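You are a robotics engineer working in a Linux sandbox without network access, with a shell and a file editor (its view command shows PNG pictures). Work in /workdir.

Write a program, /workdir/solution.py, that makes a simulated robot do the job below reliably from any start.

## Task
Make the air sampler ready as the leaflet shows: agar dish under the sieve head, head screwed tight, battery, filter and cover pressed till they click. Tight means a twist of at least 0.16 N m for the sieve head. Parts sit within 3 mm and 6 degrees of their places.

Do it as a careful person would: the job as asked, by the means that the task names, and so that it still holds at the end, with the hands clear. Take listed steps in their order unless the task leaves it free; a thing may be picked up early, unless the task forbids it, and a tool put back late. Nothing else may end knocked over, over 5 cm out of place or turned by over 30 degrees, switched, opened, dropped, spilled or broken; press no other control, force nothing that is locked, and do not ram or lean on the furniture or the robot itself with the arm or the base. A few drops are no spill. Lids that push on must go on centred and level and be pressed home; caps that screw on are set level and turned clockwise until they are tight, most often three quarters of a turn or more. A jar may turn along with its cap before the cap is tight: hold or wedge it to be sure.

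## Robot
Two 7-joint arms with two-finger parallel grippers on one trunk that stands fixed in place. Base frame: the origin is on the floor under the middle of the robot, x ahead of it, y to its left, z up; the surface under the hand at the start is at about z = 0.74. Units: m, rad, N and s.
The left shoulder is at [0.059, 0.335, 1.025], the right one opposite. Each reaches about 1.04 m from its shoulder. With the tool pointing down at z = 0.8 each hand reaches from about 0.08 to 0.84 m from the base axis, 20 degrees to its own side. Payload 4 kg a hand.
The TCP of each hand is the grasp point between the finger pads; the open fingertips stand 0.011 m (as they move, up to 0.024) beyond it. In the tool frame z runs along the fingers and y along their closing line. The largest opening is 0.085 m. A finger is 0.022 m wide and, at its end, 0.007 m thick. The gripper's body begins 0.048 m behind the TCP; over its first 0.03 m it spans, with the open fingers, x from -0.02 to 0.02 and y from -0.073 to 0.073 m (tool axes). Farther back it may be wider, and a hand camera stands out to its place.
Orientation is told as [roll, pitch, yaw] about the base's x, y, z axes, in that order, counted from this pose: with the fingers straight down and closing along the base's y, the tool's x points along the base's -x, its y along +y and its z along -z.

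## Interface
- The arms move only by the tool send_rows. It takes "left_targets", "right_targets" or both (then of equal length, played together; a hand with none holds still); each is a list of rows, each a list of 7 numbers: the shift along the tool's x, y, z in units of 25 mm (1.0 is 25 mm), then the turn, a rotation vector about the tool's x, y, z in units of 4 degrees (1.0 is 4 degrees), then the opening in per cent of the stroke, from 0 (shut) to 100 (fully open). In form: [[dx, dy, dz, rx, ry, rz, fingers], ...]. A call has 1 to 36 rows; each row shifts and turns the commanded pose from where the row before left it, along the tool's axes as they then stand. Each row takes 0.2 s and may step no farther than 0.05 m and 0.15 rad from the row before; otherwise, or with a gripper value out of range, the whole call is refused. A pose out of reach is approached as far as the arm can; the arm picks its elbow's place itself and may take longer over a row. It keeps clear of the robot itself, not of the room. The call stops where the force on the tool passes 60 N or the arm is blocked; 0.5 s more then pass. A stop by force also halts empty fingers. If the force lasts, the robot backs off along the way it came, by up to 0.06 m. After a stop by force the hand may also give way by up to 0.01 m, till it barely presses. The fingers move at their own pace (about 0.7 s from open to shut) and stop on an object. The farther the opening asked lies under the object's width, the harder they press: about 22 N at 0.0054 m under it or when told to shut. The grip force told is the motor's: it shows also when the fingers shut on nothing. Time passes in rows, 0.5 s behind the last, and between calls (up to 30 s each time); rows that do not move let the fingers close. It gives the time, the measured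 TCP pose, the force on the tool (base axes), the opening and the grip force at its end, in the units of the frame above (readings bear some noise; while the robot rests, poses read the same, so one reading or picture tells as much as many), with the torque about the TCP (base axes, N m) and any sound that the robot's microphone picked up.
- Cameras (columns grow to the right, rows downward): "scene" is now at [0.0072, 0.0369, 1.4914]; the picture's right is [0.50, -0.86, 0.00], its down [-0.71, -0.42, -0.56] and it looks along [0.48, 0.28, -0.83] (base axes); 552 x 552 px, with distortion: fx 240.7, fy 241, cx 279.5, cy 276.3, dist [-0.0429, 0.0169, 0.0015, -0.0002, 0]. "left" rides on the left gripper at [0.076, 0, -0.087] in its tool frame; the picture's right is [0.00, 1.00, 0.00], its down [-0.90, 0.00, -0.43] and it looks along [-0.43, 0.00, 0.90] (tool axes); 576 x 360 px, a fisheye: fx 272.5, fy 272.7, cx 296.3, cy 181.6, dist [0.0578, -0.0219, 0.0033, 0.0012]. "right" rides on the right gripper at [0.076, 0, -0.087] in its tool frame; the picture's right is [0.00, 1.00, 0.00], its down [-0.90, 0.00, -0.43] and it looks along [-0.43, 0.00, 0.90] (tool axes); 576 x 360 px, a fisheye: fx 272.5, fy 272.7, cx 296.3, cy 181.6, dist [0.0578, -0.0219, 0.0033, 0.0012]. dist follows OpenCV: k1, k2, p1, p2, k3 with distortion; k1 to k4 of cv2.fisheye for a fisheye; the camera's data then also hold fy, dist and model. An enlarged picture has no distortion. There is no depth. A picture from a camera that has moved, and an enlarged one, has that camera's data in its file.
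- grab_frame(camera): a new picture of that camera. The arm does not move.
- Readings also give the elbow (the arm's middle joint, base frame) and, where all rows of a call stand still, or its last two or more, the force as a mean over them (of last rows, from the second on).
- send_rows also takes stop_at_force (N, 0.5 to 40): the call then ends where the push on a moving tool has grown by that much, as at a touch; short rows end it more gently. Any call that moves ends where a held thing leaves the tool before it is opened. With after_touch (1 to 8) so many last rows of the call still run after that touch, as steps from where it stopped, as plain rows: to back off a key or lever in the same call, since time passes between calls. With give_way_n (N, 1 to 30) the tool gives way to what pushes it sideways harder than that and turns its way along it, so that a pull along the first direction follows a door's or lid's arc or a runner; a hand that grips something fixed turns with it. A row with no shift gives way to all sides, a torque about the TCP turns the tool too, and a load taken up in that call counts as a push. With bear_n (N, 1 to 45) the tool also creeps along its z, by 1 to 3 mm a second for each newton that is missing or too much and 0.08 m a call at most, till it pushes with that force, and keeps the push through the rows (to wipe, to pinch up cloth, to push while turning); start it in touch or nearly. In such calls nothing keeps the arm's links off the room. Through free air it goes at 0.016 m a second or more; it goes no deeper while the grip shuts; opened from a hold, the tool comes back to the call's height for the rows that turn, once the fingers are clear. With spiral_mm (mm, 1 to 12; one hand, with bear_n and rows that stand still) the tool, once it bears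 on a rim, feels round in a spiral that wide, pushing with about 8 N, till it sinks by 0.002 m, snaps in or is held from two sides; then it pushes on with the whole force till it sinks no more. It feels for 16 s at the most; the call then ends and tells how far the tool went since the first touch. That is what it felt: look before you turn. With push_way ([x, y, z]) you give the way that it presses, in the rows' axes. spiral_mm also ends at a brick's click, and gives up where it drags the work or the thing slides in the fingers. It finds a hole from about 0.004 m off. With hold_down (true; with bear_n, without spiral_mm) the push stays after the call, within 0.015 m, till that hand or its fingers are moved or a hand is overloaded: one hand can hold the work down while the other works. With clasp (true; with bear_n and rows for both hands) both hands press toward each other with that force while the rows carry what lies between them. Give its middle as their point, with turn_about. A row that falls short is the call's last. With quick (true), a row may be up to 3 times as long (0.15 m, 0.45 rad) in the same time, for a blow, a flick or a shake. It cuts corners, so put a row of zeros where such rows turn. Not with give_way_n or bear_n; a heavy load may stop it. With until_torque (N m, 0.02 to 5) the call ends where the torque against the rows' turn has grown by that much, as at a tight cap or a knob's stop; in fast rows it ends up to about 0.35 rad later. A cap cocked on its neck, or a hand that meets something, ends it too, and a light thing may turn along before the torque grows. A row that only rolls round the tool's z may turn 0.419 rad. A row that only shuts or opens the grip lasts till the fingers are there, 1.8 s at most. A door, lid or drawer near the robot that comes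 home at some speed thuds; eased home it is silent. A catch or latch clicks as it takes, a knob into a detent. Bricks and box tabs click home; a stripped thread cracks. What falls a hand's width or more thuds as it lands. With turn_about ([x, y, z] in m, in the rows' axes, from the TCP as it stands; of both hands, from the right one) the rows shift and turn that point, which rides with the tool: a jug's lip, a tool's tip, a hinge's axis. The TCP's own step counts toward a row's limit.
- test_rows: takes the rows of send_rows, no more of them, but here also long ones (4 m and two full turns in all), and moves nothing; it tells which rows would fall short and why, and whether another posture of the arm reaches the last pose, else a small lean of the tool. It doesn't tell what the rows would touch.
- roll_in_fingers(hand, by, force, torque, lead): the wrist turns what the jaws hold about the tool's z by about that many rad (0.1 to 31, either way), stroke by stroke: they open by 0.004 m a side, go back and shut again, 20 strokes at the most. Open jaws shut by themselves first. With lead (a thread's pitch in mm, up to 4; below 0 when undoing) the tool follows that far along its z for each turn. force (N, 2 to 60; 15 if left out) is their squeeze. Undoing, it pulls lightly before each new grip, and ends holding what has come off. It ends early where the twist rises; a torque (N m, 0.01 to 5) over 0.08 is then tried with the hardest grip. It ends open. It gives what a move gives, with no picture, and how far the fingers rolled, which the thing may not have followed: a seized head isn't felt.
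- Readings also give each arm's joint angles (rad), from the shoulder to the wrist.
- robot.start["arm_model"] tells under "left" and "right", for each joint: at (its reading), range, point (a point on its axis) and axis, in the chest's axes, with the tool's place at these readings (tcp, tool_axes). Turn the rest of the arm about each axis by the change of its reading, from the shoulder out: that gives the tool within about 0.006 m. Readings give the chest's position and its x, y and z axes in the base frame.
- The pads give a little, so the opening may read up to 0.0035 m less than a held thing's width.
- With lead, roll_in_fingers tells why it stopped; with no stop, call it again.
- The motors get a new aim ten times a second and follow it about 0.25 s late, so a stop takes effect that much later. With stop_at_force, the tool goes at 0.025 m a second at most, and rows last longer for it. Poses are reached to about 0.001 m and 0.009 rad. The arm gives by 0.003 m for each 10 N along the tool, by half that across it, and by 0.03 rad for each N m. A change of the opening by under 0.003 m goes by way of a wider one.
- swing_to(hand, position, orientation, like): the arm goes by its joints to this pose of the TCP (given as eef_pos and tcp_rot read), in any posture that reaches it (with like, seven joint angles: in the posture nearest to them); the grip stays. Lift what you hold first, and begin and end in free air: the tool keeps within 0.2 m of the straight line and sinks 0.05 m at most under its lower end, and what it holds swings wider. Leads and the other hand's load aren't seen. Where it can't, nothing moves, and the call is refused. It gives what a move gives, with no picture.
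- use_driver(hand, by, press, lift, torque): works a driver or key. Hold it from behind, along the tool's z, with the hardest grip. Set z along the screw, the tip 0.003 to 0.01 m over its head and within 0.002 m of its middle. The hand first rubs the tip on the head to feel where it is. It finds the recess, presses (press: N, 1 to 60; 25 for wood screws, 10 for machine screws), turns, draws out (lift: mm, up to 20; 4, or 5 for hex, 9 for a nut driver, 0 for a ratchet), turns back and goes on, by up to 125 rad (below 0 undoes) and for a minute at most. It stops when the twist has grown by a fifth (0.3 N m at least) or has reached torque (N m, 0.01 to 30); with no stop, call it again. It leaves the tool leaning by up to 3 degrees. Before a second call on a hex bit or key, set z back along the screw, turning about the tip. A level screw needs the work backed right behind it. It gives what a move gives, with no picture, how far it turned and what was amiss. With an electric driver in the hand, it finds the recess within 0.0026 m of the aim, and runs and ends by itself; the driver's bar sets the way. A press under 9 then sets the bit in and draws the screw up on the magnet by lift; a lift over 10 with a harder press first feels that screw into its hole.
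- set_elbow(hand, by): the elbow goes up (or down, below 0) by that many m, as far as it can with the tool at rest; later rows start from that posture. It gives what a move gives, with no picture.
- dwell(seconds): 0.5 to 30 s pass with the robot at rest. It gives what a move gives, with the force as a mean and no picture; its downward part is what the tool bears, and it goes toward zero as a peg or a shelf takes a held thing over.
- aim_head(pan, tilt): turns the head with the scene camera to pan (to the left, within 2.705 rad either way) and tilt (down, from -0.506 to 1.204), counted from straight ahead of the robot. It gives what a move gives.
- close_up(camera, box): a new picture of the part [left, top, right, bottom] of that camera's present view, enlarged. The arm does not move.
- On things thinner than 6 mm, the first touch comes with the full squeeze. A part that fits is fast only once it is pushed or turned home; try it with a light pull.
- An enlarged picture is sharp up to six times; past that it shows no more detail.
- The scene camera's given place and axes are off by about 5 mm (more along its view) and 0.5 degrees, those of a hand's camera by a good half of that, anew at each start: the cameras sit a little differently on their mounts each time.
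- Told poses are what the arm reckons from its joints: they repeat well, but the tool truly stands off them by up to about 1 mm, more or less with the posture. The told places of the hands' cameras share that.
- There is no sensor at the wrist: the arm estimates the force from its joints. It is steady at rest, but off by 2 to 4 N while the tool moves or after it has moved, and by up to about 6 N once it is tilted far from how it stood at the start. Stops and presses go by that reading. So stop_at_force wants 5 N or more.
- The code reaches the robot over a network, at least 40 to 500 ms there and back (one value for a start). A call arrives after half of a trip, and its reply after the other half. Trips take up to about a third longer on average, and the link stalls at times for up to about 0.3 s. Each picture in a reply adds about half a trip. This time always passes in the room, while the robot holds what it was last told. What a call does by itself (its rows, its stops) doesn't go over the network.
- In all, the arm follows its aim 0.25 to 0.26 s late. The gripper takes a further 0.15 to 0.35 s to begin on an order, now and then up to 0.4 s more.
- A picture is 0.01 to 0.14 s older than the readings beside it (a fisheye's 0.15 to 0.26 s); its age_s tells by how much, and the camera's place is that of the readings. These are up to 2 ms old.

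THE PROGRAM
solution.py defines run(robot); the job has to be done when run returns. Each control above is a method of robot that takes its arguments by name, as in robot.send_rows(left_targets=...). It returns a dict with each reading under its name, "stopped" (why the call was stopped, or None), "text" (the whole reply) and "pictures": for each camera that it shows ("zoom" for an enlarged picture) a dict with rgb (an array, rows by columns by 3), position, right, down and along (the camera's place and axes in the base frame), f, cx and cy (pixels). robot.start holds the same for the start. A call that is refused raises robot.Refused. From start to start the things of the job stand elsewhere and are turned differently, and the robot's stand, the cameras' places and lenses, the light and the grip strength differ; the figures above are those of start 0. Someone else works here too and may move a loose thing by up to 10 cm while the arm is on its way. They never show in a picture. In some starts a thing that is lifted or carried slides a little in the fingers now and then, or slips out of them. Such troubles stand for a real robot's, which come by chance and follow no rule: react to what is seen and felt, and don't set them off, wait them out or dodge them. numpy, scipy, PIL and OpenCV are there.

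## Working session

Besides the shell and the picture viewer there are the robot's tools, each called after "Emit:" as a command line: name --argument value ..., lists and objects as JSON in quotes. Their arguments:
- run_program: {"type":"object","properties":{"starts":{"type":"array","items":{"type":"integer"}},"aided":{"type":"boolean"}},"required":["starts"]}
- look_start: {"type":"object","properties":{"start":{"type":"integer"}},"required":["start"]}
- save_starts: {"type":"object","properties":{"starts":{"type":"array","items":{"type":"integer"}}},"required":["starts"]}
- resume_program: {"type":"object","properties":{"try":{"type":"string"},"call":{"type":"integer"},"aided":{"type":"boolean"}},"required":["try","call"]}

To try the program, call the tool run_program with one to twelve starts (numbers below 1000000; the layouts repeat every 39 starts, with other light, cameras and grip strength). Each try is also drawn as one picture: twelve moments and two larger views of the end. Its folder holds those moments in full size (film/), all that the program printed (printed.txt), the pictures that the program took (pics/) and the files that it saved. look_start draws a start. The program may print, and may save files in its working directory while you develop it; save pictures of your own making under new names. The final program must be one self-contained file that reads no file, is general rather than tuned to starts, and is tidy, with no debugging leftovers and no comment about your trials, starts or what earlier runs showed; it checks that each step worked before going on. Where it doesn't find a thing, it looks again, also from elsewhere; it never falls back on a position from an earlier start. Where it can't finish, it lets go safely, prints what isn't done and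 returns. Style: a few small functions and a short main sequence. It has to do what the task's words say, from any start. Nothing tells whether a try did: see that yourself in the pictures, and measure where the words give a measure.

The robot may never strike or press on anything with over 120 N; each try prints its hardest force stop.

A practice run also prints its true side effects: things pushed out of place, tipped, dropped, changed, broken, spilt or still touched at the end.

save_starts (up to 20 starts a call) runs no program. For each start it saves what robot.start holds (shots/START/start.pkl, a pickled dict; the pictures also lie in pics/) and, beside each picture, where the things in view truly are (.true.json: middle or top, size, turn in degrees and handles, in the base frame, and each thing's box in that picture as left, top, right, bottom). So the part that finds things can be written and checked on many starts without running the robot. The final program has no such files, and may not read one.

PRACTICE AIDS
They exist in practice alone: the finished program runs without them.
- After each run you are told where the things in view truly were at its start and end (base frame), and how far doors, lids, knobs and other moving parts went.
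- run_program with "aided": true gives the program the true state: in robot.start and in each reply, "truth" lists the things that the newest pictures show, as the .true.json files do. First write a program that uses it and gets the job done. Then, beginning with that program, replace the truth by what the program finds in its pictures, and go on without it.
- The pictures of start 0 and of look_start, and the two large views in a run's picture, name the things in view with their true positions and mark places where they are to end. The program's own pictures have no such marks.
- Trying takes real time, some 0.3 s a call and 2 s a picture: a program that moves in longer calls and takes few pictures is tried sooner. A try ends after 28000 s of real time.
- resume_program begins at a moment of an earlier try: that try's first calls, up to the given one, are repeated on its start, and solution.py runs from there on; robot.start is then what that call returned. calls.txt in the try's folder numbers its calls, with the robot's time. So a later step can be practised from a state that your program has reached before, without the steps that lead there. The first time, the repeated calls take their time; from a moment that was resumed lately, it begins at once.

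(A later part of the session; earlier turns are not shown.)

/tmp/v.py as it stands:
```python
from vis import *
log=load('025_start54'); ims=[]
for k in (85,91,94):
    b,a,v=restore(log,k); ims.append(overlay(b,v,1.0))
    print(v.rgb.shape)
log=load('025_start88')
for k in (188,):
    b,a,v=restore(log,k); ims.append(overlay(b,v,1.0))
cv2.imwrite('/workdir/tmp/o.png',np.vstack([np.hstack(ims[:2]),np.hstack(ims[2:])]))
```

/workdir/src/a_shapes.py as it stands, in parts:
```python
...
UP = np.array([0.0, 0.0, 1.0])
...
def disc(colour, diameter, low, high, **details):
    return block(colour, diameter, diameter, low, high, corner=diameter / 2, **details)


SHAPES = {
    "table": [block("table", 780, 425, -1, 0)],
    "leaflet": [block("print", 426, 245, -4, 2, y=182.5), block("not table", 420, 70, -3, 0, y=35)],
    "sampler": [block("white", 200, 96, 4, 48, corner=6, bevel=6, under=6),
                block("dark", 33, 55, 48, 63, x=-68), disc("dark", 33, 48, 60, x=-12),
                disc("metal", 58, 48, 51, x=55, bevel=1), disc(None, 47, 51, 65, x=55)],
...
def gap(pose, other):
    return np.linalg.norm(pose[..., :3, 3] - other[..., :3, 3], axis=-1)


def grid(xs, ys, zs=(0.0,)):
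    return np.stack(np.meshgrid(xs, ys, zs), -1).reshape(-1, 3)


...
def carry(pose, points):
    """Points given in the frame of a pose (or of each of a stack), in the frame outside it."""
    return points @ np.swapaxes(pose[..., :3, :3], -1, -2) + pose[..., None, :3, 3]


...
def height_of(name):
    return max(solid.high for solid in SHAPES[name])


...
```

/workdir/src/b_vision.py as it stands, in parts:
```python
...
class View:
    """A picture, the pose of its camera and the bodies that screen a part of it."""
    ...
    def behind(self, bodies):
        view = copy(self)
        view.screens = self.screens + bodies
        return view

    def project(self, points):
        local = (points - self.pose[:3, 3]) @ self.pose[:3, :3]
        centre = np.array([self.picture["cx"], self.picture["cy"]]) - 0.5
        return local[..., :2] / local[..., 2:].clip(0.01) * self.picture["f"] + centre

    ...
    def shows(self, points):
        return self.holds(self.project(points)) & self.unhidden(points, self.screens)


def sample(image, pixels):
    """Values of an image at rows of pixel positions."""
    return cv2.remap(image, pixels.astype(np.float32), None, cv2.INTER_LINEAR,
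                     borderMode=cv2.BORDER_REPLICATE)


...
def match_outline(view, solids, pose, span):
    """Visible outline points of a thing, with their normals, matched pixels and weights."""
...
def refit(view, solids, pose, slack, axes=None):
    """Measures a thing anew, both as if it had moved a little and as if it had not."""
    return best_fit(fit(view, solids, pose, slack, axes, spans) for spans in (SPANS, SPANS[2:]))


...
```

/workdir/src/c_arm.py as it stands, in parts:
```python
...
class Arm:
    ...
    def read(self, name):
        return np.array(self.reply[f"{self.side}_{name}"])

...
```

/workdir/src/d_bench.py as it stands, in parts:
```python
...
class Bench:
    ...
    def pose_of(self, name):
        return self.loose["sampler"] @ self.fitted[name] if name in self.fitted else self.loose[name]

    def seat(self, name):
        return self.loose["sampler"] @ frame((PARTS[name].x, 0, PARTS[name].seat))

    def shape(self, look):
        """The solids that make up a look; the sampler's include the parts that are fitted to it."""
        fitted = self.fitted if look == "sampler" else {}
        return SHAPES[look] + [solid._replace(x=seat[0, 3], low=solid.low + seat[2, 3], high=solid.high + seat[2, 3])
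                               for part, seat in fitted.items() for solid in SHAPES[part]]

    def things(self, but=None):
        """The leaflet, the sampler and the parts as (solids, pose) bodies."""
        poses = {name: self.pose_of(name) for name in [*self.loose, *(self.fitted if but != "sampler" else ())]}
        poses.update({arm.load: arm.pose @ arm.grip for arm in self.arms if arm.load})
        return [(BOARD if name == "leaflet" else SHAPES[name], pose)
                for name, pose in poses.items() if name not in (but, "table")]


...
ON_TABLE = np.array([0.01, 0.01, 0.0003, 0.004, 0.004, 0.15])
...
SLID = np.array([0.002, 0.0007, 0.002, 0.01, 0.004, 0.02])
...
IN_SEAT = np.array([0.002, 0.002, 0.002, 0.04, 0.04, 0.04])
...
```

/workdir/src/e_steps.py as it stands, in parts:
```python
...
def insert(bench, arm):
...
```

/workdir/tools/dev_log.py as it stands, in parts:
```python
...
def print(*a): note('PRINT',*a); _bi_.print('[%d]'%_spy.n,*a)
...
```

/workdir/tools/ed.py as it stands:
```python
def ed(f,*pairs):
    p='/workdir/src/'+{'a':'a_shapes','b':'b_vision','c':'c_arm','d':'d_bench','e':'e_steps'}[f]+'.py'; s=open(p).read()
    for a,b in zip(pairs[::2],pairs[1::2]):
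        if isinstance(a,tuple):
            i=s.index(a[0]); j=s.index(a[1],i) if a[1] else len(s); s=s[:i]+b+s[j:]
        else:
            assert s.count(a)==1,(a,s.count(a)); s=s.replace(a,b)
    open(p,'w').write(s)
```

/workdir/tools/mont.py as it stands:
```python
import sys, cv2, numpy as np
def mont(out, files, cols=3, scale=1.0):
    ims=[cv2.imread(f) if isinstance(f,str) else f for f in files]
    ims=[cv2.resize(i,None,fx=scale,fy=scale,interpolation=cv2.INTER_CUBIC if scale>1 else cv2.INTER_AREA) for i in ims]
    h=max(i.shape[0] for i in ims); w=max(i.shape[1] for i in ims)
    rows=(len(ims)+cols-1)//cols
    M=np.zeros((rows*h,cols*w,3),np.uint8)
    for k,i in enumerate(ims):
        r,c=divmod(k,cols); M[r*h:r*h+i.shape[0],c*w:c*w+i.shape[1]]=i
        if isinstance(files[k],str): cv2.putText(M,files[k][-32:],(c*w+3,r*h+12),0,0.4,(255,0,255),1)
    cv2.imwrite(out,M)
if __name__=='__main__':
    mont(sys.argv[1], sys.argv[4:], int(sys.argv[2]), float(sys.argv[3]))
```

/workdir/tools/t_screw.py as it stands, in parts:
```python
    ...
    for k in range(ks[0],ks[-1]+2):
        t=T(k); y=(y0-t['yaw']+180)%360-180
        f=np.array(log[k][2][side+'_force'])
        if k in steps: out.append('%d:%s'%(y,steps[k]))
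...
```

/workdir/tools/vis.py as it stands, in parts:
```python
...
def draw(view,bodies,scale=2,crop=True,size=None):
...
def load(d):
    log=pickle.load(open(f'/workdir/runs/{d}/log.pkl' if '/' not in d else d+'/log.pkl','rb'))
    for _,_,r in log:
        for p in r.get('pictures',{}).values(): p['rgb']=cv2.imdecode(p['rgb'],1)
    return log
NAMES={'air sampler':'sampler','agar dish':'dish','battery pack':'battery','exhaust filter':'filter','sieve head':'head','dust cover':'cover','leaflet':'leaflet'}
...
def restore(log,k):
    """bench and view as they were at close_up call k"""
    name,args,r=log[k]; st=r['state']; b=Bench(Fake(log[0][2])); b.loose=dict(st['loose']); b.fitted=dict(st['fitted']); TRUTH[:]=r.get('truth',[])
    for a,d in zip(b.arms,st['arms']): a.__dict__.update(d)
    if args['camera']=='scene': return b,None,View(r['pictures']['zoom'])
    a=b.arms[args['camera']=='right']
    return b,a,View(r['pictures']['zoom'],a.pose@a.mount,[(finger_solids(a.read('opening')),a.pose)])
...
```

```bash
cd /workdir/tools && PYTHONPATH=.:$PYTHONPATH python3 /tmp/v.py; cd ..; sed -i "s/        f=np.array(log\[k\]\[2\]\[side+'_force'\])/        if t is None or side+'_force' not in log[k][2]: continue\n        f=np.array(log[k][2][side+'_force'])/; s/t=T(k); y=(y0-t\['yaw'\]+180)%360-180/t=T(k); y=(y0-t['yaw']+180)%360-180 if t else 0/" tools/t_screw.py;  python3 tools/t_screw.py 025_88 025_45 025_48 025_49 025_53 025_55 025_57 025_58 025_79 025_87 | cut -c1-1200
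```

```text
(576, 576, 3)
(576, 576, 3)
(576, 576, 3)
025_88 left 728.2 266.5 828.1 | -94.3 0.1 0.0>  grip 16.7
   [119 z17.0 tw-0.04 s0 F[0 0 0]] [-120 z16.0 tw0.02 s0 F[-1  0  3]] [0 z15.0 tw0.02 s0 F[ 0 -1  0]] [120 z14.0 tw0.12 s0 F[-1 -3  2]] [-121 z13.0 tw-0.14 s0 F[ 1 -1  0]] [0 z12.0 tw0.01 s0 F[ 2 -2  2]] [120 z11.0 tw-0.09 s0 F[0 0 3]] [-119 z10.0 tw0.2 s0 F[ 1 -2  2]] [-16 z9.0 tw-0.05 s0 F[0 1 2]] -12:-0.02 -8:-0.05 -4:-0.16 0:-0.13 4:-0.07 8:0.01 12:-0.01 16:-0.15 20:-0.04 23:-0.02 [24 z8.0 tw0.1 s0 F[1 0 0]] 27:0.26 31:0.29 34:0.35 [34 z8.0 tw0.17 s0 F[0 0 0]] 37:0.03 41:0 45:0.02 46:-0.1 46:-0.07 46:-0.13 46:-0.02 46:0.16 46:0.02 46:-0.02 [46 z8.0 tw0.17 s0 F[ 1 -2  0]] 46:0.11 46:0.35 [46 z8.0 tw0.33 s0 F[1 1 0]] 46:-0.09 46:0.31 46:0.35 [46 z8.0 tw0.32 s0 F[-2  1 -1]]
025_45 right 603.6 -154.9 836.4 | -71.3 0.1 -0.0>  grip 33.6
   [120 z16.0 tw0.03 s0 F[2 0 2]] [-120 z15.0 tw-0.02 s0 F[ 0 -3  2]] [0 z14.0 tw-0.01 s0 F[ 0 -1  0]] [120 z13.0 tw-0.04 s0 F[-1 -1  0]] [-120 z12.0 tw-0.07 s0 F[0 0 0]] [0 z11.0 tw0.01 s0 F[0 0 1]] [121 z10.0 tw-0.04 s0 F[0 0 0]] [-120 z9.0 tw-0.13 s0 F[ 0  0 -2]] [-17 z8.0 tw0.15 s0 F[-1  0  3]] -13:0.11 -9:0.15 -5:0.31 -2:0.36 -1:0.87 [-1 z8.0 tw0.93 s0 F[ 0  0 -1]] -1:0.56 [-1 z8.0 tw0.6 s0 F[ 0 -1  0]]
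025_48 left 715.0 131.8 837.1 | -113.0 0.0 0.1>  grip 22.0
   [120 z16.0 tw0.1 s0 F[ 0 -1  1]] [-120 z15.0 tw0.15 s0 F[-1  0  4]] [0 z14.0 tw-0.04 s0 F[0 0 4]] [120 z13.0 tw-0.03 s0 F[0 0 2]] [-120 z12.0 tw0.14 s0 F[-1  1  3]] [1 z11.0 tw0.01 s0 F[0 0 2]] [121 z10.0 tw0.06 s0 F[0 0 0]] [-119 z9.0 tw0.01 s0 F[1 0 2]] [-17 z8.0 tw0.19 s0 F[0 0 3]] -13:0.27 -9:0.16 -6:0.17 -2:0.24 0:0.5 [0 z8.0 tw0.49 s0 F[-3  0  0]] 0:0.4 [0 z8.0 tw0.42 s0 F[-2  0  0]]
025_49 left 729.9 267.4 837.1 | -94.3 -0.1 0.1>  grip 19.9
   [119 z16.0 tw-0.13 s0 F[ 1 -1  3]] [-121 z15.0 tw-0.1 s0 F[ 1 -2  3]] [0 z14.0 tw0.2 s0 F[ 1 -1  0]] [120 z13.0 tw-0.01 s0 F[-2 -1  4]] [-119 z12.0 tw0.2 s0 F[ 0 -2  3]] [1 z11.0 tw0.03 s0 F[ 0 -3  4]] [121 z10.0 tw-0.08 s0 F[-3  0  0]] [-119 z9.0 tw-0.07 s0 F[ 1 -2  4]] [-16 z8.0 tw0.21 s0 F[ 0 -2  0]] -13:0.26 -9:0.25 -5:0.23 -1:0.13 0:0.33 [0 z8.0 tw0.18 s0 F[ 1 -1  1]] 0:0.25 0:0.48 [0 z8.0 tw0.39 s0 F[-2  1  0]] 0:0.34 [0 z8.0 tw0.29 s0 F[-3  1  2]]
025_53 left 318.7 351.4 836.9 | -30.5 0.1 0.0>  grip 19.4
   [120 z16.0 tw-0.03 s0 F[-1 -1  3]] [-119 z15.0 tw0.03 s0 F[-2 -1  3]] [1 z14.0 tw0 s0 F[-2 -1  3]] [121 z13.0 tw0 s0 F[-3 -3  4]] [-119 z12.0 tw-0.02 s0 F[-3 -3 -1]] [1 z11.0 tw0.03 s0 F[-2 -2  2]] [121 z10.0 tw-0.06 s0 F[ 0 -1  3]] [-118 z9.0 tw0.06 s0 F[-2 -2  3]] [-16 z8.0 tw0.17 s0 F[-2 -2  3]] -12:0.12 -9:0.05 -5:0.09 -1:0.16 -1:0.37 [-1 z8.0 tw0.45 s0 F[ 0 -1  1]] -1:0.41 [-1 z8.0 tw0.39 s0 F[-2  1  1]]
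025_55 right 625.9 -74.9 836.7 | 170.3 -0.1 0.1>  grip 39.8
   [80 z17.0 tw0.05 s0 F[0 0 0]] [160 z16.0 tw-0.02 s0 F[-1  1  3]] [-120 z15.0 tw0.09 s0 F[2 3 0]] [-40 z15.0 tw-0.03 s0 F[0 0 1]] [41 z14.0 tw-0.04 s0 F[0 0 4]] [121 z13.0 tw-0.01 s0 F[0 0 2]] [-159 z13.0 tw0.07 s0 F[0 0 0]] [-79 z12.0 tw-0.11 s0 F[0 0 2]] [1 z11.0 tw-0.06 s0 F[0 0 0]] [82 z11.0 tw0.06 s0 F[-2 -1  2]] [161 z10.0 tw-0.08 s0 F[0 4 4]] [-119 z9.0 tw-0.02 s0 F[0 0 3]] [-39 z9.0 tw0.07 s0 F[ 0 -1  2]] [-16 z8.0 tw0.15 s0 F[0 0 3]] -13:0.26 -9:0.2 -5:0.29 -1:0.29 1:0.56 [0 z8.0 tw0.58 s0 F[0 0 1]] 1:0.48 [0 z8.0 tw0.5 s0 F[1 1 2]]
025_57 left 500.5 258.2 837.1 | -142.7 0.1 -0.0>  grip 34.3
   [120 z16.0 tw0.04 s0 F[ 2 -2  3]] [-119 z15.0 tw0.06 s0 F[ 0 -2  3]] [1 z14.0 tw0 s0 F[ 1 -2  3]] [121 z13.0 tw-0.09 s0 F[-1 -1  2]] [-119 z12.0 tw0.03 s0 F[ 0 -1  0]] [1 z11.0 tw-0.06 s0 F[-2 -2  2]] [121 z10.0 tw-0.02 s0 F[-1  0  1]] [-118 z9.0 tw0.11 s0 F[ 1 -4  2]] [-16 z8.0 tw0.33 s0 F[ 2 -2  2]] -12:0.1 -8:0.17 -4:0.22 0:0.22 0:0.8 [0 z8.0 tw0.78 s0 F[1 0 1]] 0:0.69 [0 z8.0 tw0.63 s0 F[1 0 1]]
025_58 left 713.8 277.7 836.5 | -161.3 0.1 0.0>  grip 32.8
   [120 z16.0 tw0.07 s0 F[ 2 -2  3]] [-120 z15.0 tw0.04 s0 F[2 0 0]] [1 z14.0 tw0.11 s0 F[ 2 -2  3]] [121 z13.0 tw-0.02 s0 F[ 2 -3  5]] [-119 z12.0 tw-0.01 s0 F[ 1 -1  3]] [2 z11.0 tw-0.02 s0 F[ 0 -3  0]] [121 z10.0 tw-0.12 s0 F[ 0 -3  0]] [-119 z9.0 tw0.13 s0 F[ 0 -3  3]] [-16 z8.0 tw0.15 s0 F[ 1 -2  0]] -12:0.31 -9:0.4 -5:0.37 -1:0.37 0:0.49 [-1 z8.0 tw0.32 s0 F[ 0 -1  1]] 0:0.93 [-1 z8.0 tw0.99 s0 F[ 2 -1  0]]
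025_79 left 384.7 354.9 837.8 | 170.8 -8.1 0.0>  grip 19.8
   [120 z16.0 tw0.04 s0 F[0 1 0]] [-119 z15.0 tw-0.06 s0 F[-2  0  2]] [0 z14.0 tw-0.01 s0 F[0 1 0]] [120 z13.0 tw0.1 s0 F[-3 -2  3]] [-119 z12.0 tw0.08 s0 F[-2  1  4]] [0 z11.0 tw-0.15 s0 F[-2  0  1]] [120 z10.0 tw0.02 s0 F[-2  0  4]] [-119 z9.0 tw0.01 s0 F[-2  3  4]] [-21 z8.0 tw0.18 s0 F[-2  0  5]] -17:0.18 -13:0.24 -9:0.27 -5:0.26 -2:0.36 [-1 z8.0 tw0.36 s0 F[ 0  3 -2]] -1:0.15 -1:0.03 0:0.31 1:0.42 [1 z8.0 tw0.49 s0 F[-2  2  0]]
025_87 left 715.1 131.7 836.4 | -113.3 0.0 -0.3>  grip 26.2
   [120 z16.0 tw0.1 s0 F[-6  4  3]] [-119 z15.0 tw-0.01 s0 F[-6  4  3]] [0 z14.0 tw-0.02 s0 F[-5  4  3]] [120 z13.0 tw0.04 s0 F[-6  4  3]] [-119 z12.0 tw0.02 s0 F[-5  4  2]] [1 z11.0 tw0.04 s0 F[-5  4  2]] [120 z10.0 tw0.11 s0 F[-5  4  3]] [-119 z9.0 tw0 s0 F[-6  4  3]] [-19 z8.0 tw0.09 s0 F[-2  2  2]] -16:0.23 -11:0.32 -8:0.26 -4:0.45 0:0.5 [0 z8.0 tw0.28 s0 F[-4  0  1]] 0:0.42 [0 z8.0 tw0.22 s0 F[-4 -1  0]]
```

View /workdir/tmp/o.png

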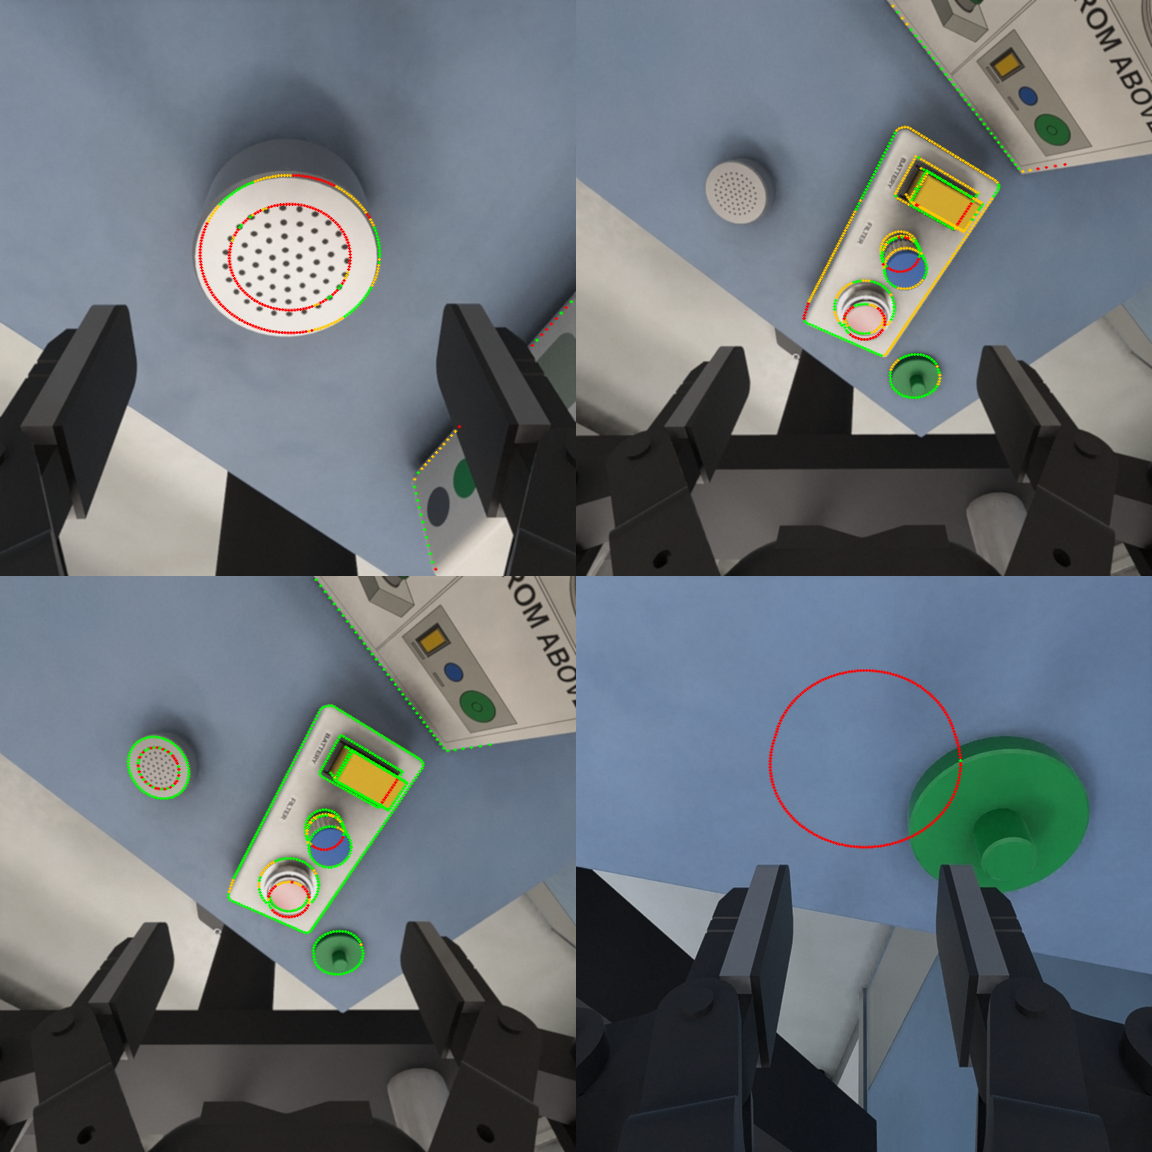

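```bash
cd /workdir && grep -H "sighting fallen head" runs/0[12]*/notes.txt | cut -c1-170 | awk '{print}' | tail -40; echo; grep -H "inspect" runs/02*/notes.txt | awk '{print $4,$6}' | sort -k1,1 -k2,2n | awk '{a[$1]=a[$1]" "sprintf("%.2f",$2)} END{for(k in a) print k,a[k]}'; echo; grep -H "no longer" runs/02*/notes.txt | cut -c1-110
```

```text
runs/020_start17/notes.txt:[82 389]   sighting fallen head 0.9522 0.9244 <473.8 -195.9 772.2 | -0.1 0.0 0.0> MISS [1.8 1.1 0.1] tilt 180
runs/020_start17/notes.txt:[114 459]   sighting fallen head 0.9037 0.6444 <525.8 -29.8 772.2 | -0.3 -0.0 0.0> MISS [-1.1 -0.8  0.1] tilt 0
runs/023_start40/notes.txt:[60 246]   sighting fallen head 0.9592 0.6245 <426.8 217.6 772.2 | -3.8 0.0 0.0> MISS [ 0.7 -0.4  0. ] tilt 0
runs/024_start47/notes.txt:[90 200]   sighting fallen head 0.8971 0.604 <547.3 -230.2 772.2 | 3.4 -0.0 0.0> MISS [0.3 1.8 0.1] tilt 0
runs/025_start54/notes.txt:[85 182]   sighting fallen head 0.9573 0.6302 <573.3 -5.5 772.2 | 3.5 0.0 0.0> MISS [1.3 0.5 0.1] tilt 0
runs/025_start57/notes.txt:[83 152]   sighting fallen head 0.9341 0.5722 <481.4 153.1 772.3 | 0.3 0.0 0.0> MISS [1.4 0.1 0.2] tilt 0
runs/025_start57/notes.txt:[87 161]   sighting fallen head 0.9054 0.6306 <480.5 152.5 772.3 | -4.0 0.0 0.0> MISS [ 0.5 -0.5  0.2] tilt 0

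battery  0.00 0.74 0.93 0.95 0.96 0.96 0.96 0.96 0.96 0.97 0.97 0.97 0.97 0.97 0.97 0.98 0.98 0.98 0.98 0.98 0.98 0.98 0.99 0.99 0.99 0.99 0.99 0.99 0.99 0.99 0.99 0.99 0.99 1.00
dish  0.00 0.40 0.40 0.41 0.47 0.47 0.51 0.66 0.67 0.68 0.70 0.72 0.72 0.72 0.74 0.76 0.77 0.77 0.77 0.77 0.77 0.77 0.78 0.80 0.81 0.81 0.83 0.84 0.89 0.89 0.90 0.92 0.92 0.93 0.93 0.93 0.95
filter  0.00 0.82 0.83 0.84 0.84 0.85 0.86 0.86 0.86 0.87 0.87 0.88 0.88 0.88 0.88 0.88 0.89 0.89 0.89 0.89 0.89 0.90 0.90 0.90 0.91 0.92 0.92 0.92 0.96 0.96 1.00 1.00
head  0.00 0.00 0.65 0.67 0.69 0.70 0.73 0.73 0.74 0.75 0.75 0.75 0.75 0.75 0.76 0.76 0.76 0.76 0.76 0.76 0.76 0.76 0.76 0.76 0.77 0.77 0.77 0.77 0.77 0.77 0.77 0.78 0.78 0.78 0.78 0.78 0.78 0.78 0.78 0.78 0.78 0.78 0.78 0.78 0.78 0.78 0.78 0.79 0.79 0.79 0.79 0.79 0.79 0.79 0.79 0.79 0.79 0.79 0.79 0.81
cover  0.00 0.80 0.82 0.83 0.92 0.93 0.94 0.94 0.94 0.95 0.95 0.95 0.95 0.95 0.95 0.96 0.96 0.96 0.96 0.96 0.96 0.97 0.97 0.97 0.97 0.97 0.97 0.99 0.99 1.00

runs/020_start17/notes.txt:[100 438] PRINT Trouble: the head is no longer where it was
runs/020_start17/notes.txt:[135 505] PRINT Trouble: the sampler is no longer where it was
runs/024_start39/notes.txt:[43 83] PRINT Trouble: the filter is no longer where it was
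runs/024_start43/notes.txt:[161 349] PRINT Trouble: the cover is no longer where it was
runs/024_start44/notes.txt:[84 175] PRINT Trouble: the head is no longer where it was
runs/024_start47/notes.txt:[45 107] PRINT Trouble: the filter is no longer where it was
runs/024_start51/notes.txt:[41 75] PRINT Trouble: the filter is no longer where it was
runs/024_start52/notes.txt:[107 234] PRINT Trouble: the head is no longer where it was
runs/025_start54/notes.txt:[85 182] PRINT Trouble: the head is no longer where it was
runs/025_start84/notes.txt:[49 143] PRINT Trouble: the filter is no longer where it was
runs/025_start88/notes.txt:[188 376] PRINT Trouble: the cover is no longer where it was
```

```bash
cd /workdir && ls tools runs | tr '\n' ' '; cat tools/t_refit.py; du -sh runs
```

```text
runs: 001_start0 003_start0 004_start0 005_start0 006_start0 007_start0 008_start1 008_start10 008_start11 008_start13 008_start14 008_start19 008_start4 008_start6 008_start8 008_start9 009_start0 009_start4 010_start0 010_start4 011_start0 011_start1 011_start4 011_start6 012_start10 012_start11 012_start2 012_start3 012_start5 012_start7 012_start8 012_start9 013_start3 014_start3 015_start1 015_start10 015_start2 015_start3 015_start5 015_start7 016_start12 016_start13 016_start14 016_start15 017_start16 017_start17 018_start17 019_start17 020_start17 021_start12 021_start14 021_start15 021_start16 021_start17 021_start18 021_start19 021_start40 021_start46 021_start56 022_start40 023_start40 024_start39 024_start41 024_start42 024_start43 024_start44 024_start45 024_start47 024_start48 024_start49 024_start50 024_start51 024_start52 025_start45 025_start48 025_start49 025_start53 025_start54 025_start55 025_start57 025_start58 025_start79 025_start84 025_start87 025_start88  tools: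 M0.npy ba1.py ba2.py ba3.py ba4.py ba5.py ba6.py base.py build.sh cal.pkl crops.py dev_log.py ed.py layouts.pkl mk_layouts.py mont.py rect.py show.py t_anew.py t_cal.py t_cal2.py t_col.py t_fallen.py t_find.py t_leaf.py t_leaflet.py t_load.py t_mock.py t_mock2.py t_over.py t_prop.py t_refit.py t_ring.py t_screw.py t_slips.py t_table.py t_wall.py t_why.py vis.py import sys; sys.path.insert(0,'tools')
from vis import *
import glob,os
from multiprocessing import Pool
def one(d):
    log=load(d); out=[]
    for k,(name,args,r) in enumerate(log):
        if name!='close_up' or 'state' not in r or args['camera']=='scene': continue
        b,a,v=restore(log,k)
        tp=truth_poses(r.get('truth',[]))
        for n in ['sampler',*PARTS]:
            if n not in b.loose or n not in tp or b.loose[n][2,2]<.9 or gap(tp[n],b.loose[n])>.015: continue
            vv=v.behind(b.things(n)); res=[]
            for spans in [(16,10,6,4,2.5,2.5),(6,4,2.5,2.5)]:
                p,s=fit(vv,b.shape(n),b.loose[n],ON_TABLE,spans=spans)
                pts=np.array([[-.068,0,.06],[-.012,0,.06],[.055,0,.06]]) if n=='sampler' else np.array([[0,0,.02]])
                e=(carry(p,pts)-carry(tp[n],pts))[:,:2]
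                j=np.linalg.norm(carry(p,pts)-a.pose[:3,3],axis=1).argmin()
                res+= [s,np.linalg.norm(e[j])*1e3]
            if max(res[0],res[2])>.38: out.append((d,k,n,a.pose[2,3]<.89,*res))
    return out
runs=[os.path.basename(x) for p in sys.argv[1:] for x in sorted(glob.glob(f'runs/{p}*'))]
with Pool(2) as P: rows=sum(P.map(one,runs),[])
pickle.dump(rows,open('tmp/refit.pkl','wb'))
for n in ['sampler',*PARTS]:
  for low in (False,True):
    A=np.array([r[4:] for r in rows if r[2]==n and r[3]==low])
    if not len(A): continue
    w=A[A[:,0]>.38,1]; best=np.where(A[:,2]>=A[:,0],A[:,3],A[:,1])
    print(n,low,len(A),'wide',np.percentile(w,[50,95,99,100]),'best',np.percentile(best,[50,95,99,100]))
for r in rows:
    if abs(r[4]-r[6])>.08 and abs(r[5]-r[7])>.8: print(*r[:4],np.round(r[4:],2))
3.2G	runs
```

```bash
cd /workdir && cat > tools/t_variant.py <<'E'
import sys; sys.path.insert(0,'tools')
from vis import *
import glob,os
from multiprocessing import Pool
N=sys.argv[1]
def one(d):
    log=load(d); out=[]
    for k,(name,args,r) in enumerate(log):
        if name!='close_up' or 'state' not in r or args['camera']=='scene': continue
        b,a,v=restore(log,k)
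        tr=[t for t in r.get('truth',[]) if NAMES.get(t['name'])==N]
        if 'sampler' not in b.loose: continue
        near=args['box'][2]-args['box'][0]<300
        kind='held' if a.load==N else 'seat' if N in b.fitted else 'loose' if N in b.loose else None
        if kind=='seat' and (N=='dish' and 'head' in b.fitted or N=='head' and 'cover' in b.fitted): continue
        if kind is None or not tr or tr[0]['tilt']>20: continue
        pose=a.pose@a.grip if kind=='held' else b.pose_of(N)
        if not v.shows(pose[:3,3]+height_of(N)*UP): continue
        pic=dict(v.picture,rgb=cv2.imencode('.png',v.picture['rgb'])[1])
        out.append(dict(d=d,k=k,near=near,kind=kind,pose=pose,pic=pic,vpose=v.pose,screens=v.screens,things=b.things(N),tool=a.pose,truth=tr[0],seat=b.seat(N)))
    return out
runs=[os.path.basename(x) for p in sys.argv[2:] for x in sorted(glob.glob(f'runs/{p}*'))]
with Pool(2) as P: rows=sum(P.map(one,runs),[])
pickle.dump(rows,open(f'tmp/views_{N}.pkl','wb')); print(len(rows))
E
time python3 tools/t_variant.py head 015 021 024 025; python3 tools/t_variant.py dish 015 021 024 025
```

```text
837
647
real	0m37.824s
user	1m5.198s
sys	0m2.936s
```

```bash
cd /workdir && cat > tools/t_var2.py <<'E'
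import sys; sys.path.insert(0,'tools')
from vis import *
from multiprocessing import Pool
def getview(r):
    return View(dict(r['pic'],rgb=cv2.imdecode(r['pic']['rgb'],1)),r['vpose'],r['screens']).behind(r['things'])
def rows_of(N): 
    R=pickle.load(open(f'tmp/views_{N}.pkl','rb'))
    return [r for r in R if np.linalg.norm(r['pose'][:2,3]-r['truth']['centre'][:2])<.006 and abs(r['pose'][2,3]+height_of(N)/2-r['truth']['centre'][2])<.012]
if __name__=='__main__':
    N='head'; R=[r for r in rows_of(N) if r['near']]
    V={'A':SHAPES['head'],
       'B':[disc("metal", 54.6, 31.2, 31.21), disc("holes", 35.3, 32.2, 32.21), disc(None, 54.5, 0, 31.1)],
       'C':[disc("metal", 53, 31.9, 31.91), disc("holes", 35.3, 32.2, 32.21), disc(None, 54.6, 0, 31.2)]}
    def one(r):
        v=getview(r); o=[]
        for s in V.values():
            p,su=refit(v,s,r['pose'],{'held':SLID,'seat':IN_SEAT,'loose':ON_TABLE}[r['kind']],r['tool'] if r['kind']=='held' else None)
            o+=[su,1e3*np.linalg.norm((p[:3,3]+.0161*p[:3,2])[:2]-r['truth']['centre'][:2])]
        return o
    with Pool(2) as P: A=np.array(P.map(one,R))
    for kind in ('loose','held','seat'):
        m=np.array([r['kind']==kind for r in R]); print(kind,m.sum()); print(np.percentile(A[m],[0,5,20,50,80,95,100],axis=0).T)
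    for r,a in zip(R,A):
        if a[0]<.58: print(r['d'],r['k'],r['kind'],a)
E
python3 tools/t_var2.py
```

```text
loose 101
[[0.18 0.42 0.71 0.77 0.8  0.82 0.85]
 [0.04 0.23 0.43 0.73 1.38 2.54 6.56]
 [0.21 0.4  0.46 0.57 0.63 0.66 0.81]
 [0.08 0.28 0.6  1.11 1.72 2.6  4.84]
 [0.2  0.47 0.73 0.78 0.8  0.82 0.86]
 [0.07 0.23 0.42 0.81 1.23 2.71 3.38]]
held 68
[[0.57 0.63 0.67 0.73 0.75 0.76 0.77]
 [0.14 0.19 0.43 0.69 0.88 1.14 1.37]
 [0.25 0.46 0.54 0.6  0.63 0.68 0.7 ]
 [0.14 0.27 0.43 1.01 1.64 3.66 4.33]
 [0.57 0.64 0.69 0.73 0.76 0.77 0.79]
 [0.15 0.29 0.63 0.98 1.39 1.74 1.91]]
seat 172
[[0.   0.   0.55 0.75 0.78 0.79 1.  ]
 [0.13 0.2  0.3  0.53 0.96 1.38 2.49]
 [0.   0.   0.57 0.63 0.7  0.93 1.  ]
 [0.05 0.2  0.46 0.76 1.3  1.8  3.58]
 [0.   0.   0.44 0.75 0.78 0.8  1.  ]
 [0.09 0.18 0.4  0.78 1.19 1.78 2.15]]
015_start1 155 seat [0.   0.73 0.98 0.71 1.   0.74]
015_start10 27 loose [0.41 0.54 0.37 1.22 0.39 0.68]
015_start10 152 seat [0.  1.3 0.  1.3 0.  1.3]
015_start2 172 seat [0.   0.25 0.   0.25 0.   0.25]
015_start3 156 seat [0.   1.05 0.   1.05 0.   1.05]
015_start5 175 seat [0.   0.15 0.   0.15 0.   0.15]
015_start7 190 seat [0.   0.88 0.   0.88 0.   0.88]
021_start12 159 seat [0.   0.58 0.   0.58 0.   0.58]
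021_start14 169 seat [0.   0.37 1.   0.47 0.   0.37]
021_start15 174 seat [0.   0.24 0.   0.24 0.   0.24]
021_start16 190 seat [0.   0.48 0.   0.48 0.   0.48]
021_start17 271 seat [0.   2.12 0.   2.12 0.   2.12]
021_start18 243 seat [0.   0.48 0.   0.48 0.   0.48]
021_start19 34 loose [0.41 6.56 0.41 1.11 0.38 2.79]
021_start19 199 seat [0.   0.59 0.   0.59 0.   0.59]
021_start46 174 seat [0.   1.06 0.   1.06 0.   1.06]
021_start56 85 held [0.57 0.29 0.62 0.44 0.57 0.29]
021_start56 158 seat [0.   0.22 0.97 0.17 0.   0.22]
024_start39 179 seat [0.55 0.99 0.53 0.98 0.44 0.71]
024_start39 182 seat [0.   1.01 0.   1.01 0.   1.01]
024_start41 29 loose [0.18 1.51 0.21 0.15 0.2  0.4 ]
024_start41 157 seat [0.   0.55 0.   0.55 0.   0.55]
024_start42 162 seat [0.   0.48 1.   0.42 0.   0.48]
024_start43 178 seat [0.   1.07 0.   1.07 0.   1.07]
024_start44 200 seat [0.   0.37 0.97 0.62 0.   0.37]
024_start47 175 seat [0.   0.42 0.   0.42 0.   0.42]
024_start49 29 loose [0.48 1.15 0.46 1.19 0.48 1.17]
024_start50 29 loose [0.52 1.25 0.4  1.51 0.49 1.01]
024_start50 37 loose [0.53 1.47 0.48 1.1  0.51 1.11]
024_start50 158 seat [0.   1.25 0.   1.25 0.   1.25]
024_start51 167 seat [0.   0.44 0.   0.44 0.   0.44]
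024_start52 204 seat [0.   0.25 0.   0.25 0.   0.25]
025_start45 167 seat [0.   1.12 0.92 0.77 0.   1.12]
025_start48 167 seat [0.   1.42 0.   1.42 0.   1.42]
025_start49 29 loose [0.46 1.03 0.43 1.11 0.46 1.03]
025_start49 59 loose [0.38 0.95 0.53 1.92 0.47 3.38]
025_start49 162 seat [0.   1.94 0.97 1.76 0.   1.94]
025_start53 156 seat [0.   0.45 1.   0.36 0.   0.45]
025_start54 85 loose [0.38 0.51 0.66 0.6  0.79 0.54]
025_start55 185 seat [0.   0.88 0.   0.88 0.   0.88]
025_start57 168 seat [0.   1.17 0.   1.17 0.   1.17]
025_start58 177 seat [0.55 1.29 0.72 1.53 0.54 0.79]
025_start58 180 seat [0.   0.99 0.   0.99 0.   0.99]
025_start79 159 seat [0.   0.76 0.94 0.96 0.   0.76]
025_start87 77 loose [0.52 0.56 0.56 0.41 0.78 0.59]
025_start87 155 seat [0.52 2.37 0.72 1.25 0.46 2.11]
025_start87 158 seat [0.   2.03 0.   2.03 0.   2.03]
025_start88 29 loose [0.42 1.17 0.28 1.21 0.4  0.97]
```

```bash
cd /workdir && python3 - <<'E'
s=open('tools/t_var2.py').read()
i=s.index("    V={'A'"); j=s.index("    def one(r)")
s=s[:i]+'''    V={(d,z):[disc("metal", d, z, z+.01), disc("holes", 35.3, 32.2, 32.21), disc(None, 54.6, 0, 31.2)] for d,z in [(52.3,32.2),(52.6,32.2),(52.8,32.2),(53,32.2),(52.7,32.05)]}
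    R=[r for r in R if r['kind']=='held' or (np.linalg.norm((r['tool']-r['pose'])[:2,3])<.03 and not any(t[0] is SHAPES['cover'] or t[0]==SHAPES['cover'] and t[1][2,3]>.76 for t in r['things']))]
'''+s[j:]
s=s.replace("if a[0]<.58","if a[::2].min()<.58")
open('tools/t_var2.py','w').write(s)
E
python3 tools/t_var2.py
```

```text
loose 36
[[0.38 0.67 0.77 0.79 0.79 0.8  0.81]
 [0.11 0.22 0.37 0.57 0.88 1.13 1.26]
 [0.72 0.76 0.78 0.79 0.79 0.8  0.8 ]
 [0.15 0.2  0.34 0.58 0.88 1.08 1.29]
 [0.73 0.78 0.78 0.79 0.8  0.8  0.8 ]
 [0.11 0.18 0.38 0.59 0.88 1.07 1.3 ]
 [0.73 0.77 0.78 0.79 0.8  0.8  0.81]
 [0.12 0.2  0.37 0.58 0.88 1.09 1.29]
 [0.73 0.77 0.78 0.79 0.8  0.8  0.81]
 [0.11 0.16 0.28 0.61 0.85 1.03 1.33]]
held 68
[[0.57 0.63 0.67 0.73 0.75 0.76 0.77]
 [0.14 0.19 0.43 0.69 0.88 1.14 1.37]
 [0.57 0.64 0.68 0.73 0.76 0.77 0.78]
 [0.01 0.21 0.4  0.64 0.98 1.29 1.44]
 [0.58 0.64 0.67 0.72 0.75 0.77 0.78]
 [0.11 0.23 0.44 0.77 1.17 1.53 1.64]
 [0.56 0.63 0.67 0.72 0.74 0.77 0.77]
 [0.15 0.3  0.63 0.98 1.41 1.74 1.91]
 [0.57 0.64 0.68 0.74 0.76 0.78 0.79]
 [0.13 0.21 0.4  0.68 1.09 1.41 1.53]]
seat 103
[[0.63 0.69 0.75 0.77 0.78 0.79 0.81]
 [0.13 0.18 0.28 0.52 0.73 1.01 1.18]
 [0.64 0.68 0.75 0.77 0.79 0.8  0.81]
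 [0.04 0.13 0.27 0.49 0.8  1.08 1.22]
 [0.63 0.69 0.75 0.77 0.78 0.79 0.8 ]
 [0.03 0.14 0.28 0.61 0.93 1.19 1.31]
 [0.62 0.69 0.75 0.77 0.78 0.8  0.81]
 [0.09 0.15 0.33 0.72 1.1  1.33 1.56]
 [0.63 0.69 0.75 0.77 0.78 0.8  0.8 ]
 [0.05 0.13 0.27 0.54 0.88 1.16 1.28]]
021_start56 85 held [0.57 0.29 0.57 0.13 0.58 0.19 0.56 0.34 0.57 0.13]
025_start54 85 loose [0.38 0.51 0.72 0.55 0.79 0.62 0.79 0.58 0.77 0.53]
025_start87 77 loose [0.52 0.56 0.77 0.53 0.79 0.53 0.78 0.56 0.79 0.55]
```

```bash
cd /workdir && python3 - <<'E'
import sys; sys.path.insert(0,'tools')
from ed import ed
ed('a','disc("metal", 52.3,','disc("metal", 52.6,')
E
cat > tools/t_var3.py <<'E'
from t_var2 import *
N='dish'; R=[r for r in rows_of(N) if r['kind']=='seat' and not any(t[0]==SHAPES['head'] and t[1][2,3]>.76 for t in r['things'])]
def one(r):
    v=getview(r); o=[]
    p,su=refit(v,SHAPES[N],r['pose'],IN_SEAT)
    o+=[su,1e3*gap(p,r['pose'])]
    for s in SHAPES[N][:2]:
        pts,n,f,m=match_outline(v,[s],p,2.5); e=((v.project(carry(p,pts))-f)*n).sum(1); o+=[len(pts),np.mean((m>.08)&(abs(e)<1.2))]
    px=v.project(carry(r['pose'],grid([-.006,0,.006],[-.006,0,.006],[.006])))[None]
    o+=[sample(v.maps[c],px).mean() for c in ('red','pink')]
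    return o,draw(v,[(SHAPES[N],p)],4,size=160)
with Pool(2) as P: A=P.map(one,R)
ims=[]
for r,(a,im) in sorted(zip(R,A),key=lambda x:x[1][0][0])[:36]:
    print(r['d'],r['k'],r['near'],np.array(a)); ims.append(im)
print(len(R))
pad=[cv2.copyMakeBorder(i,0,162-i.shape[0],0,162-i.shape[1],0) for i in ims]
cv2.imwrite('tmp/o.png',np.vstack([np.hstack(pad[k:k+6]) for k in range(0,36,6)]))
E
PYTHONPATH=tools:$PYTHONPATH python3 tools/t_var3.py
```

```text
015_start1 83 True [ 0.  0.  0. nan  0. nan  0.  0.]
015_start10 82 True [0.   0.   0.    nan 0.    nan 0.   0.02]
015_start2 86 True [0.   0.   0.    nan 0.    nan 0.   0.01]
015_start3 84 True [0.   0.   0.    nan 0.    nan 0.   0.04]
015_start5 83 True [ 0.  0.  0. nan  0. nan  0.  0.]
015_start7 111 True [ 0.  0.  0. nan  0. nan  0.  0.]
021_start12 85 True [ 0.  0.  0. nan  0. nan  0.  0.]
021_start14 85 True [ 0.  0.  0. nan  0. nan  0.  0.]
021_start15 93 True [ 0.  0.  0. nan  0. nan  0.  0.]
021_start16 94 True [ 0.  0.  0. nan  0. nan  0.  0.]
021_start17 137 False [0.   0.   0.    nan 0.    nan 0.   0.08]
021_start17 138 True [0.   0.   0.    nan 0.    nan 0.   0.06]
021_start17 141 True [0.   0.   0.    nan 0.    nan 0.   0.06]
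021_start18 154 True [ 0.  0.  0. nan  0. nan  0.  0.]
021_start19 109 True [0.   0.   0.    nan 0.    nan 0.   0.05]
021_start46 93 True [0.   0.   0.    nan 0.    nan 0.   0.08]
021_start56 85 True [0.   0.   0.    nan 0.    nan 0.   0.01]
024_start39 95 False [0.   0.   5.   0.   0.    nan 0.   0.09]
024_start39 96 True [ 0.  0.  8.  0.  0. nan  0.  0.]
024_start39 99 True [0.   0.   0.    nan 0.    nan 0.   0.01]
024_start41 85 True [ 0.  0.  0. nan  0. nan  0.  0.]
024_start42 85 True [0.   0.   0.    nan 0.    nan 0.   0.03]
024_start43 93 True [ 0.  0.  0. nan  0. nan  0.  0.]
024_start44 106 True [0.   0.   0.    nan 0.    nan 0.   0.02]
024_start47 99 True [0.   0.   0.    nan 0.    nan 0.   0.02]
024_start50 85 True [0.   0.   0.    nan 0.    nan 0.   0.01]
024_start51 95 True [ 0.  0.  0. nan  0. nan  0.  0.]
024_start52 126 True [0.   0.   0.    nan 0.    nan 0.   0.36]
025_start45 95 True [ 0.  0.  0. nan  0. nan  0.  0.]
025_start48 95 True [0.   0.   0.    nan 0.    nan 0.   0.01]
025_start49 85 True [0.   0.   0.    nan 0.    nan 0.   0.18]
025_start53 84 True [ 0.  0.  0. nan  0. nan  0.  0.]
025_start55 93 True [0.   0.   0.    nan 0.    nan 0.   0.23]
025_start57 96 True [ 0.  0.  0. nan  0. nan  0.  0.]
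025_start58 86 True [ 0.  0.  0. nan  0. nan  0.  0.]
025_start79 84 True [ 0.  0.  0. nan  0. nan  0.  0.]
164
numpy/_core/fromnumeric.py:3860: RuntimeWarning: Mean of empty slice.
  return _methods._mean(a, axis=axis, dtype=dtype,
numpy/_core/_methods.py:144: RuntimeWarning: invalid value encountered in scalar divide
  ret = ret.dtype.type(ret / rcount)
numpy/_core/fromnumeric.py:3860: RuntimeWarning: Mean of empty slice.
  return _methods._mean(a, axis=axis, dtype=dtype,
numpy/_core/_methods.py:144: RuntimeWarning: invalid value encountered in scalar divide
  ret = ret.dtype.type(ret / rcount)
```

View /workdir/tmp/o.png

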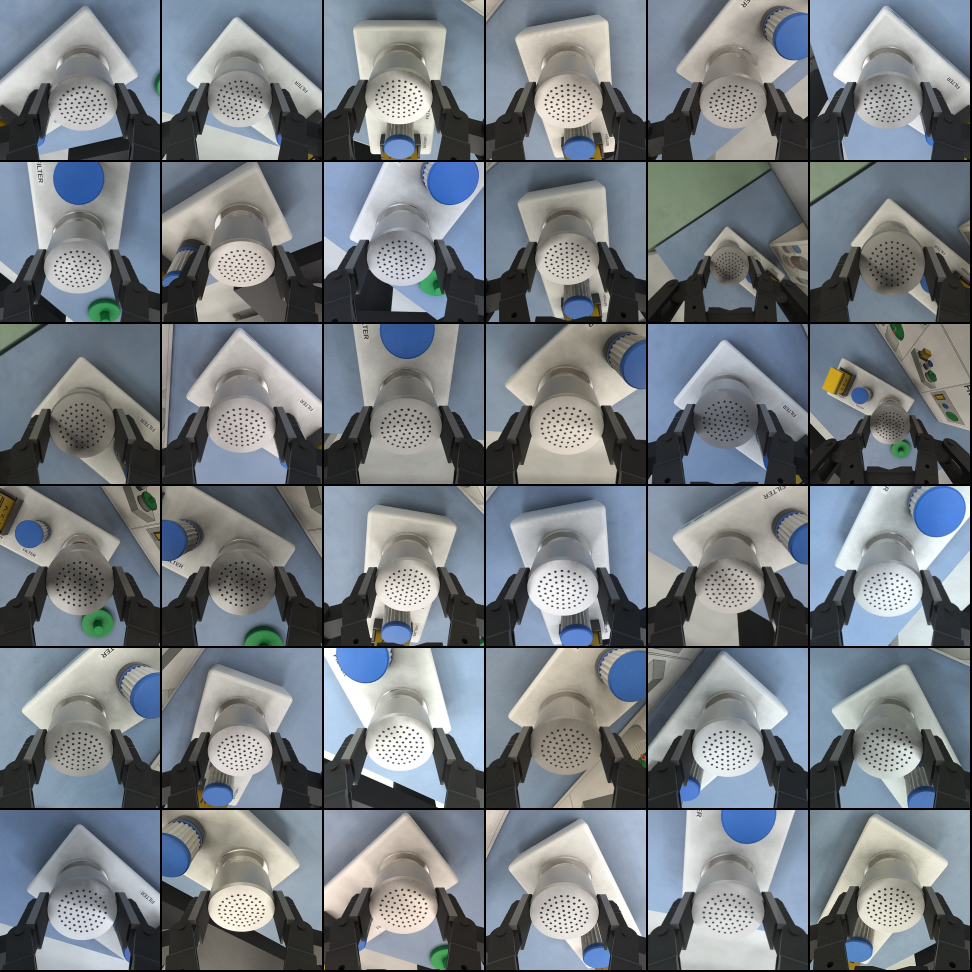

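```bash
cd /workdir && sed -i "s/t\[0\]==SHAPES\['head'\] and t\[1\]\[2,3\]>.76/t[0][0].colour=='metal' and t[1][2,3]>.78/" tools/t_var3.py && PYTHONPATH=tools:$PYTHONPATH python3 tools/t_var3.py 2>/dev/null
```

```text
025_start54 94 False [ 0.39  0.71 38.    0.97 40.    0.1   0.16  1.  ]
025_start54 92 False [ 0.4   0.8  38.    0.97 40.    0.1   0.16  1.  ]
024_start44 90 False [ 0.41  0.7  38.    0.68 40.    0.17  1.    0.  ]
024_start44 91 False [ 0.42  0.82 38.    0.82 40.    0.23  1.    0.  ]
025_start54 91 False [ 0.43  0.43 38.    0.76 40.    0.33  0.15  1.  ]
024_start44 93 False [ 0.47  0.34 38.    0.92 40.    0.25  1.    0.  ]
024_start52 113 False [ 0.49  0.52 39.    0.87 41.    0.32  1.    0.  ]
015_start2 73 False [ 0.51  0.63 38.    0.79 40.    0.28  0.66  0.65]
025_start57 83 False [ 0.51  0.53 38.    0.92 40.    0.3   1.    0.  ]
025_start57 82 False [ 0.53  0.54 38.    0.71 40.    0.3   1.    0.  ]
025_start58 75 False [ 0.59  0.73 59.    0.8  64.    0.48  1.    0.  ]
021_start12 72 True [  0.67   0.39  96.     0.91 103.     0.51   1.     0.  ]
025_start53 71 True [  0.67   0.47  98.     0.91 104.     0.53   0.05   0.76]
025_start54 81 True [  0.67   0.61  99.     0.87 105.     0.56   1.     0.  ]
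021_start46 76 True [  0.68   0.58  99.     0.84 106.     0.58   1.     0.  ]
021_start14 74 False [ 0.69  0.34 43.    0.88 43.    0.6   0.99  0.02]
024_start50 74 False [ 0.71  0.38 38.    0.87 34.    0.62  1.    0.  ]
024_start44 82 False [ 0.72  0.84 40.    0.97 42.    0.6   0.99  0.03]
024_start52 103 True [  0.72   0.69 101.     0.78 108.     0.61   1.     0.  ]
021_start19 96 True [  0.72   0.36 102.     0.88 109.     0.61   1.     0.  ]
024_start47 83 True [  0.72   0.77  98.     0.82 104.     0.64   1.     0.  ]
024_start43 80 True [  0.74   1.07  98.     0.92 105.     0.65   0.96   0.1 ]
021_start18 143 False [ 0.74  0.46 41.    0.98 43.    0.63  0.99  0.02]
024_start51 82 True [  0.74   0.35 100.     0.88 107.     0.64   1.     0.  ]
021_start19 98 False [ 0.75  0.88 50.    0.9  47.    0.62  1.    0.  ]
015_start2 71 True [  0.75   0.62  98.     0.87 104.     0.7    0.69   0.54]
024_start42 72 True [  0.75   0.69 101.     0.73 108.     0.64   1.     0.  ]
021_start18 141 True [  0.75   1.15  98.     0.87 105.     0.69   1.     0.  ]
024_start52 115 False [ 0.76  0.59 67.    0.93 65.    0.68  1.    0.  ]
021_start15 80 True [  0.76   0.31  99.     0.88 105.     0.65   1.     0.  ]
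024_start39 88 False [ 0.77  0.67 52.    0.67 44.    0.91  1.    0.  ]
025_start57 71 True [  0.77   0.73  98.     0.89 105.     0.69   1.     0.  ]
024_start41 72 True [  0.77   0.21  94.     0.96 100.     0.66   0.73   0.48]
021_start14 72 True [  0.77   0.61  98.     0.89 104.     0.7    1.     0.  ]
024_start44 80 True [  0.78   0.59  98.     0.84 105.     0.72   1.     0.  ]
015_start10 69 True [  0.78   0.88  94.     0.82 101.     0.77   1.     0.  ]
62
```

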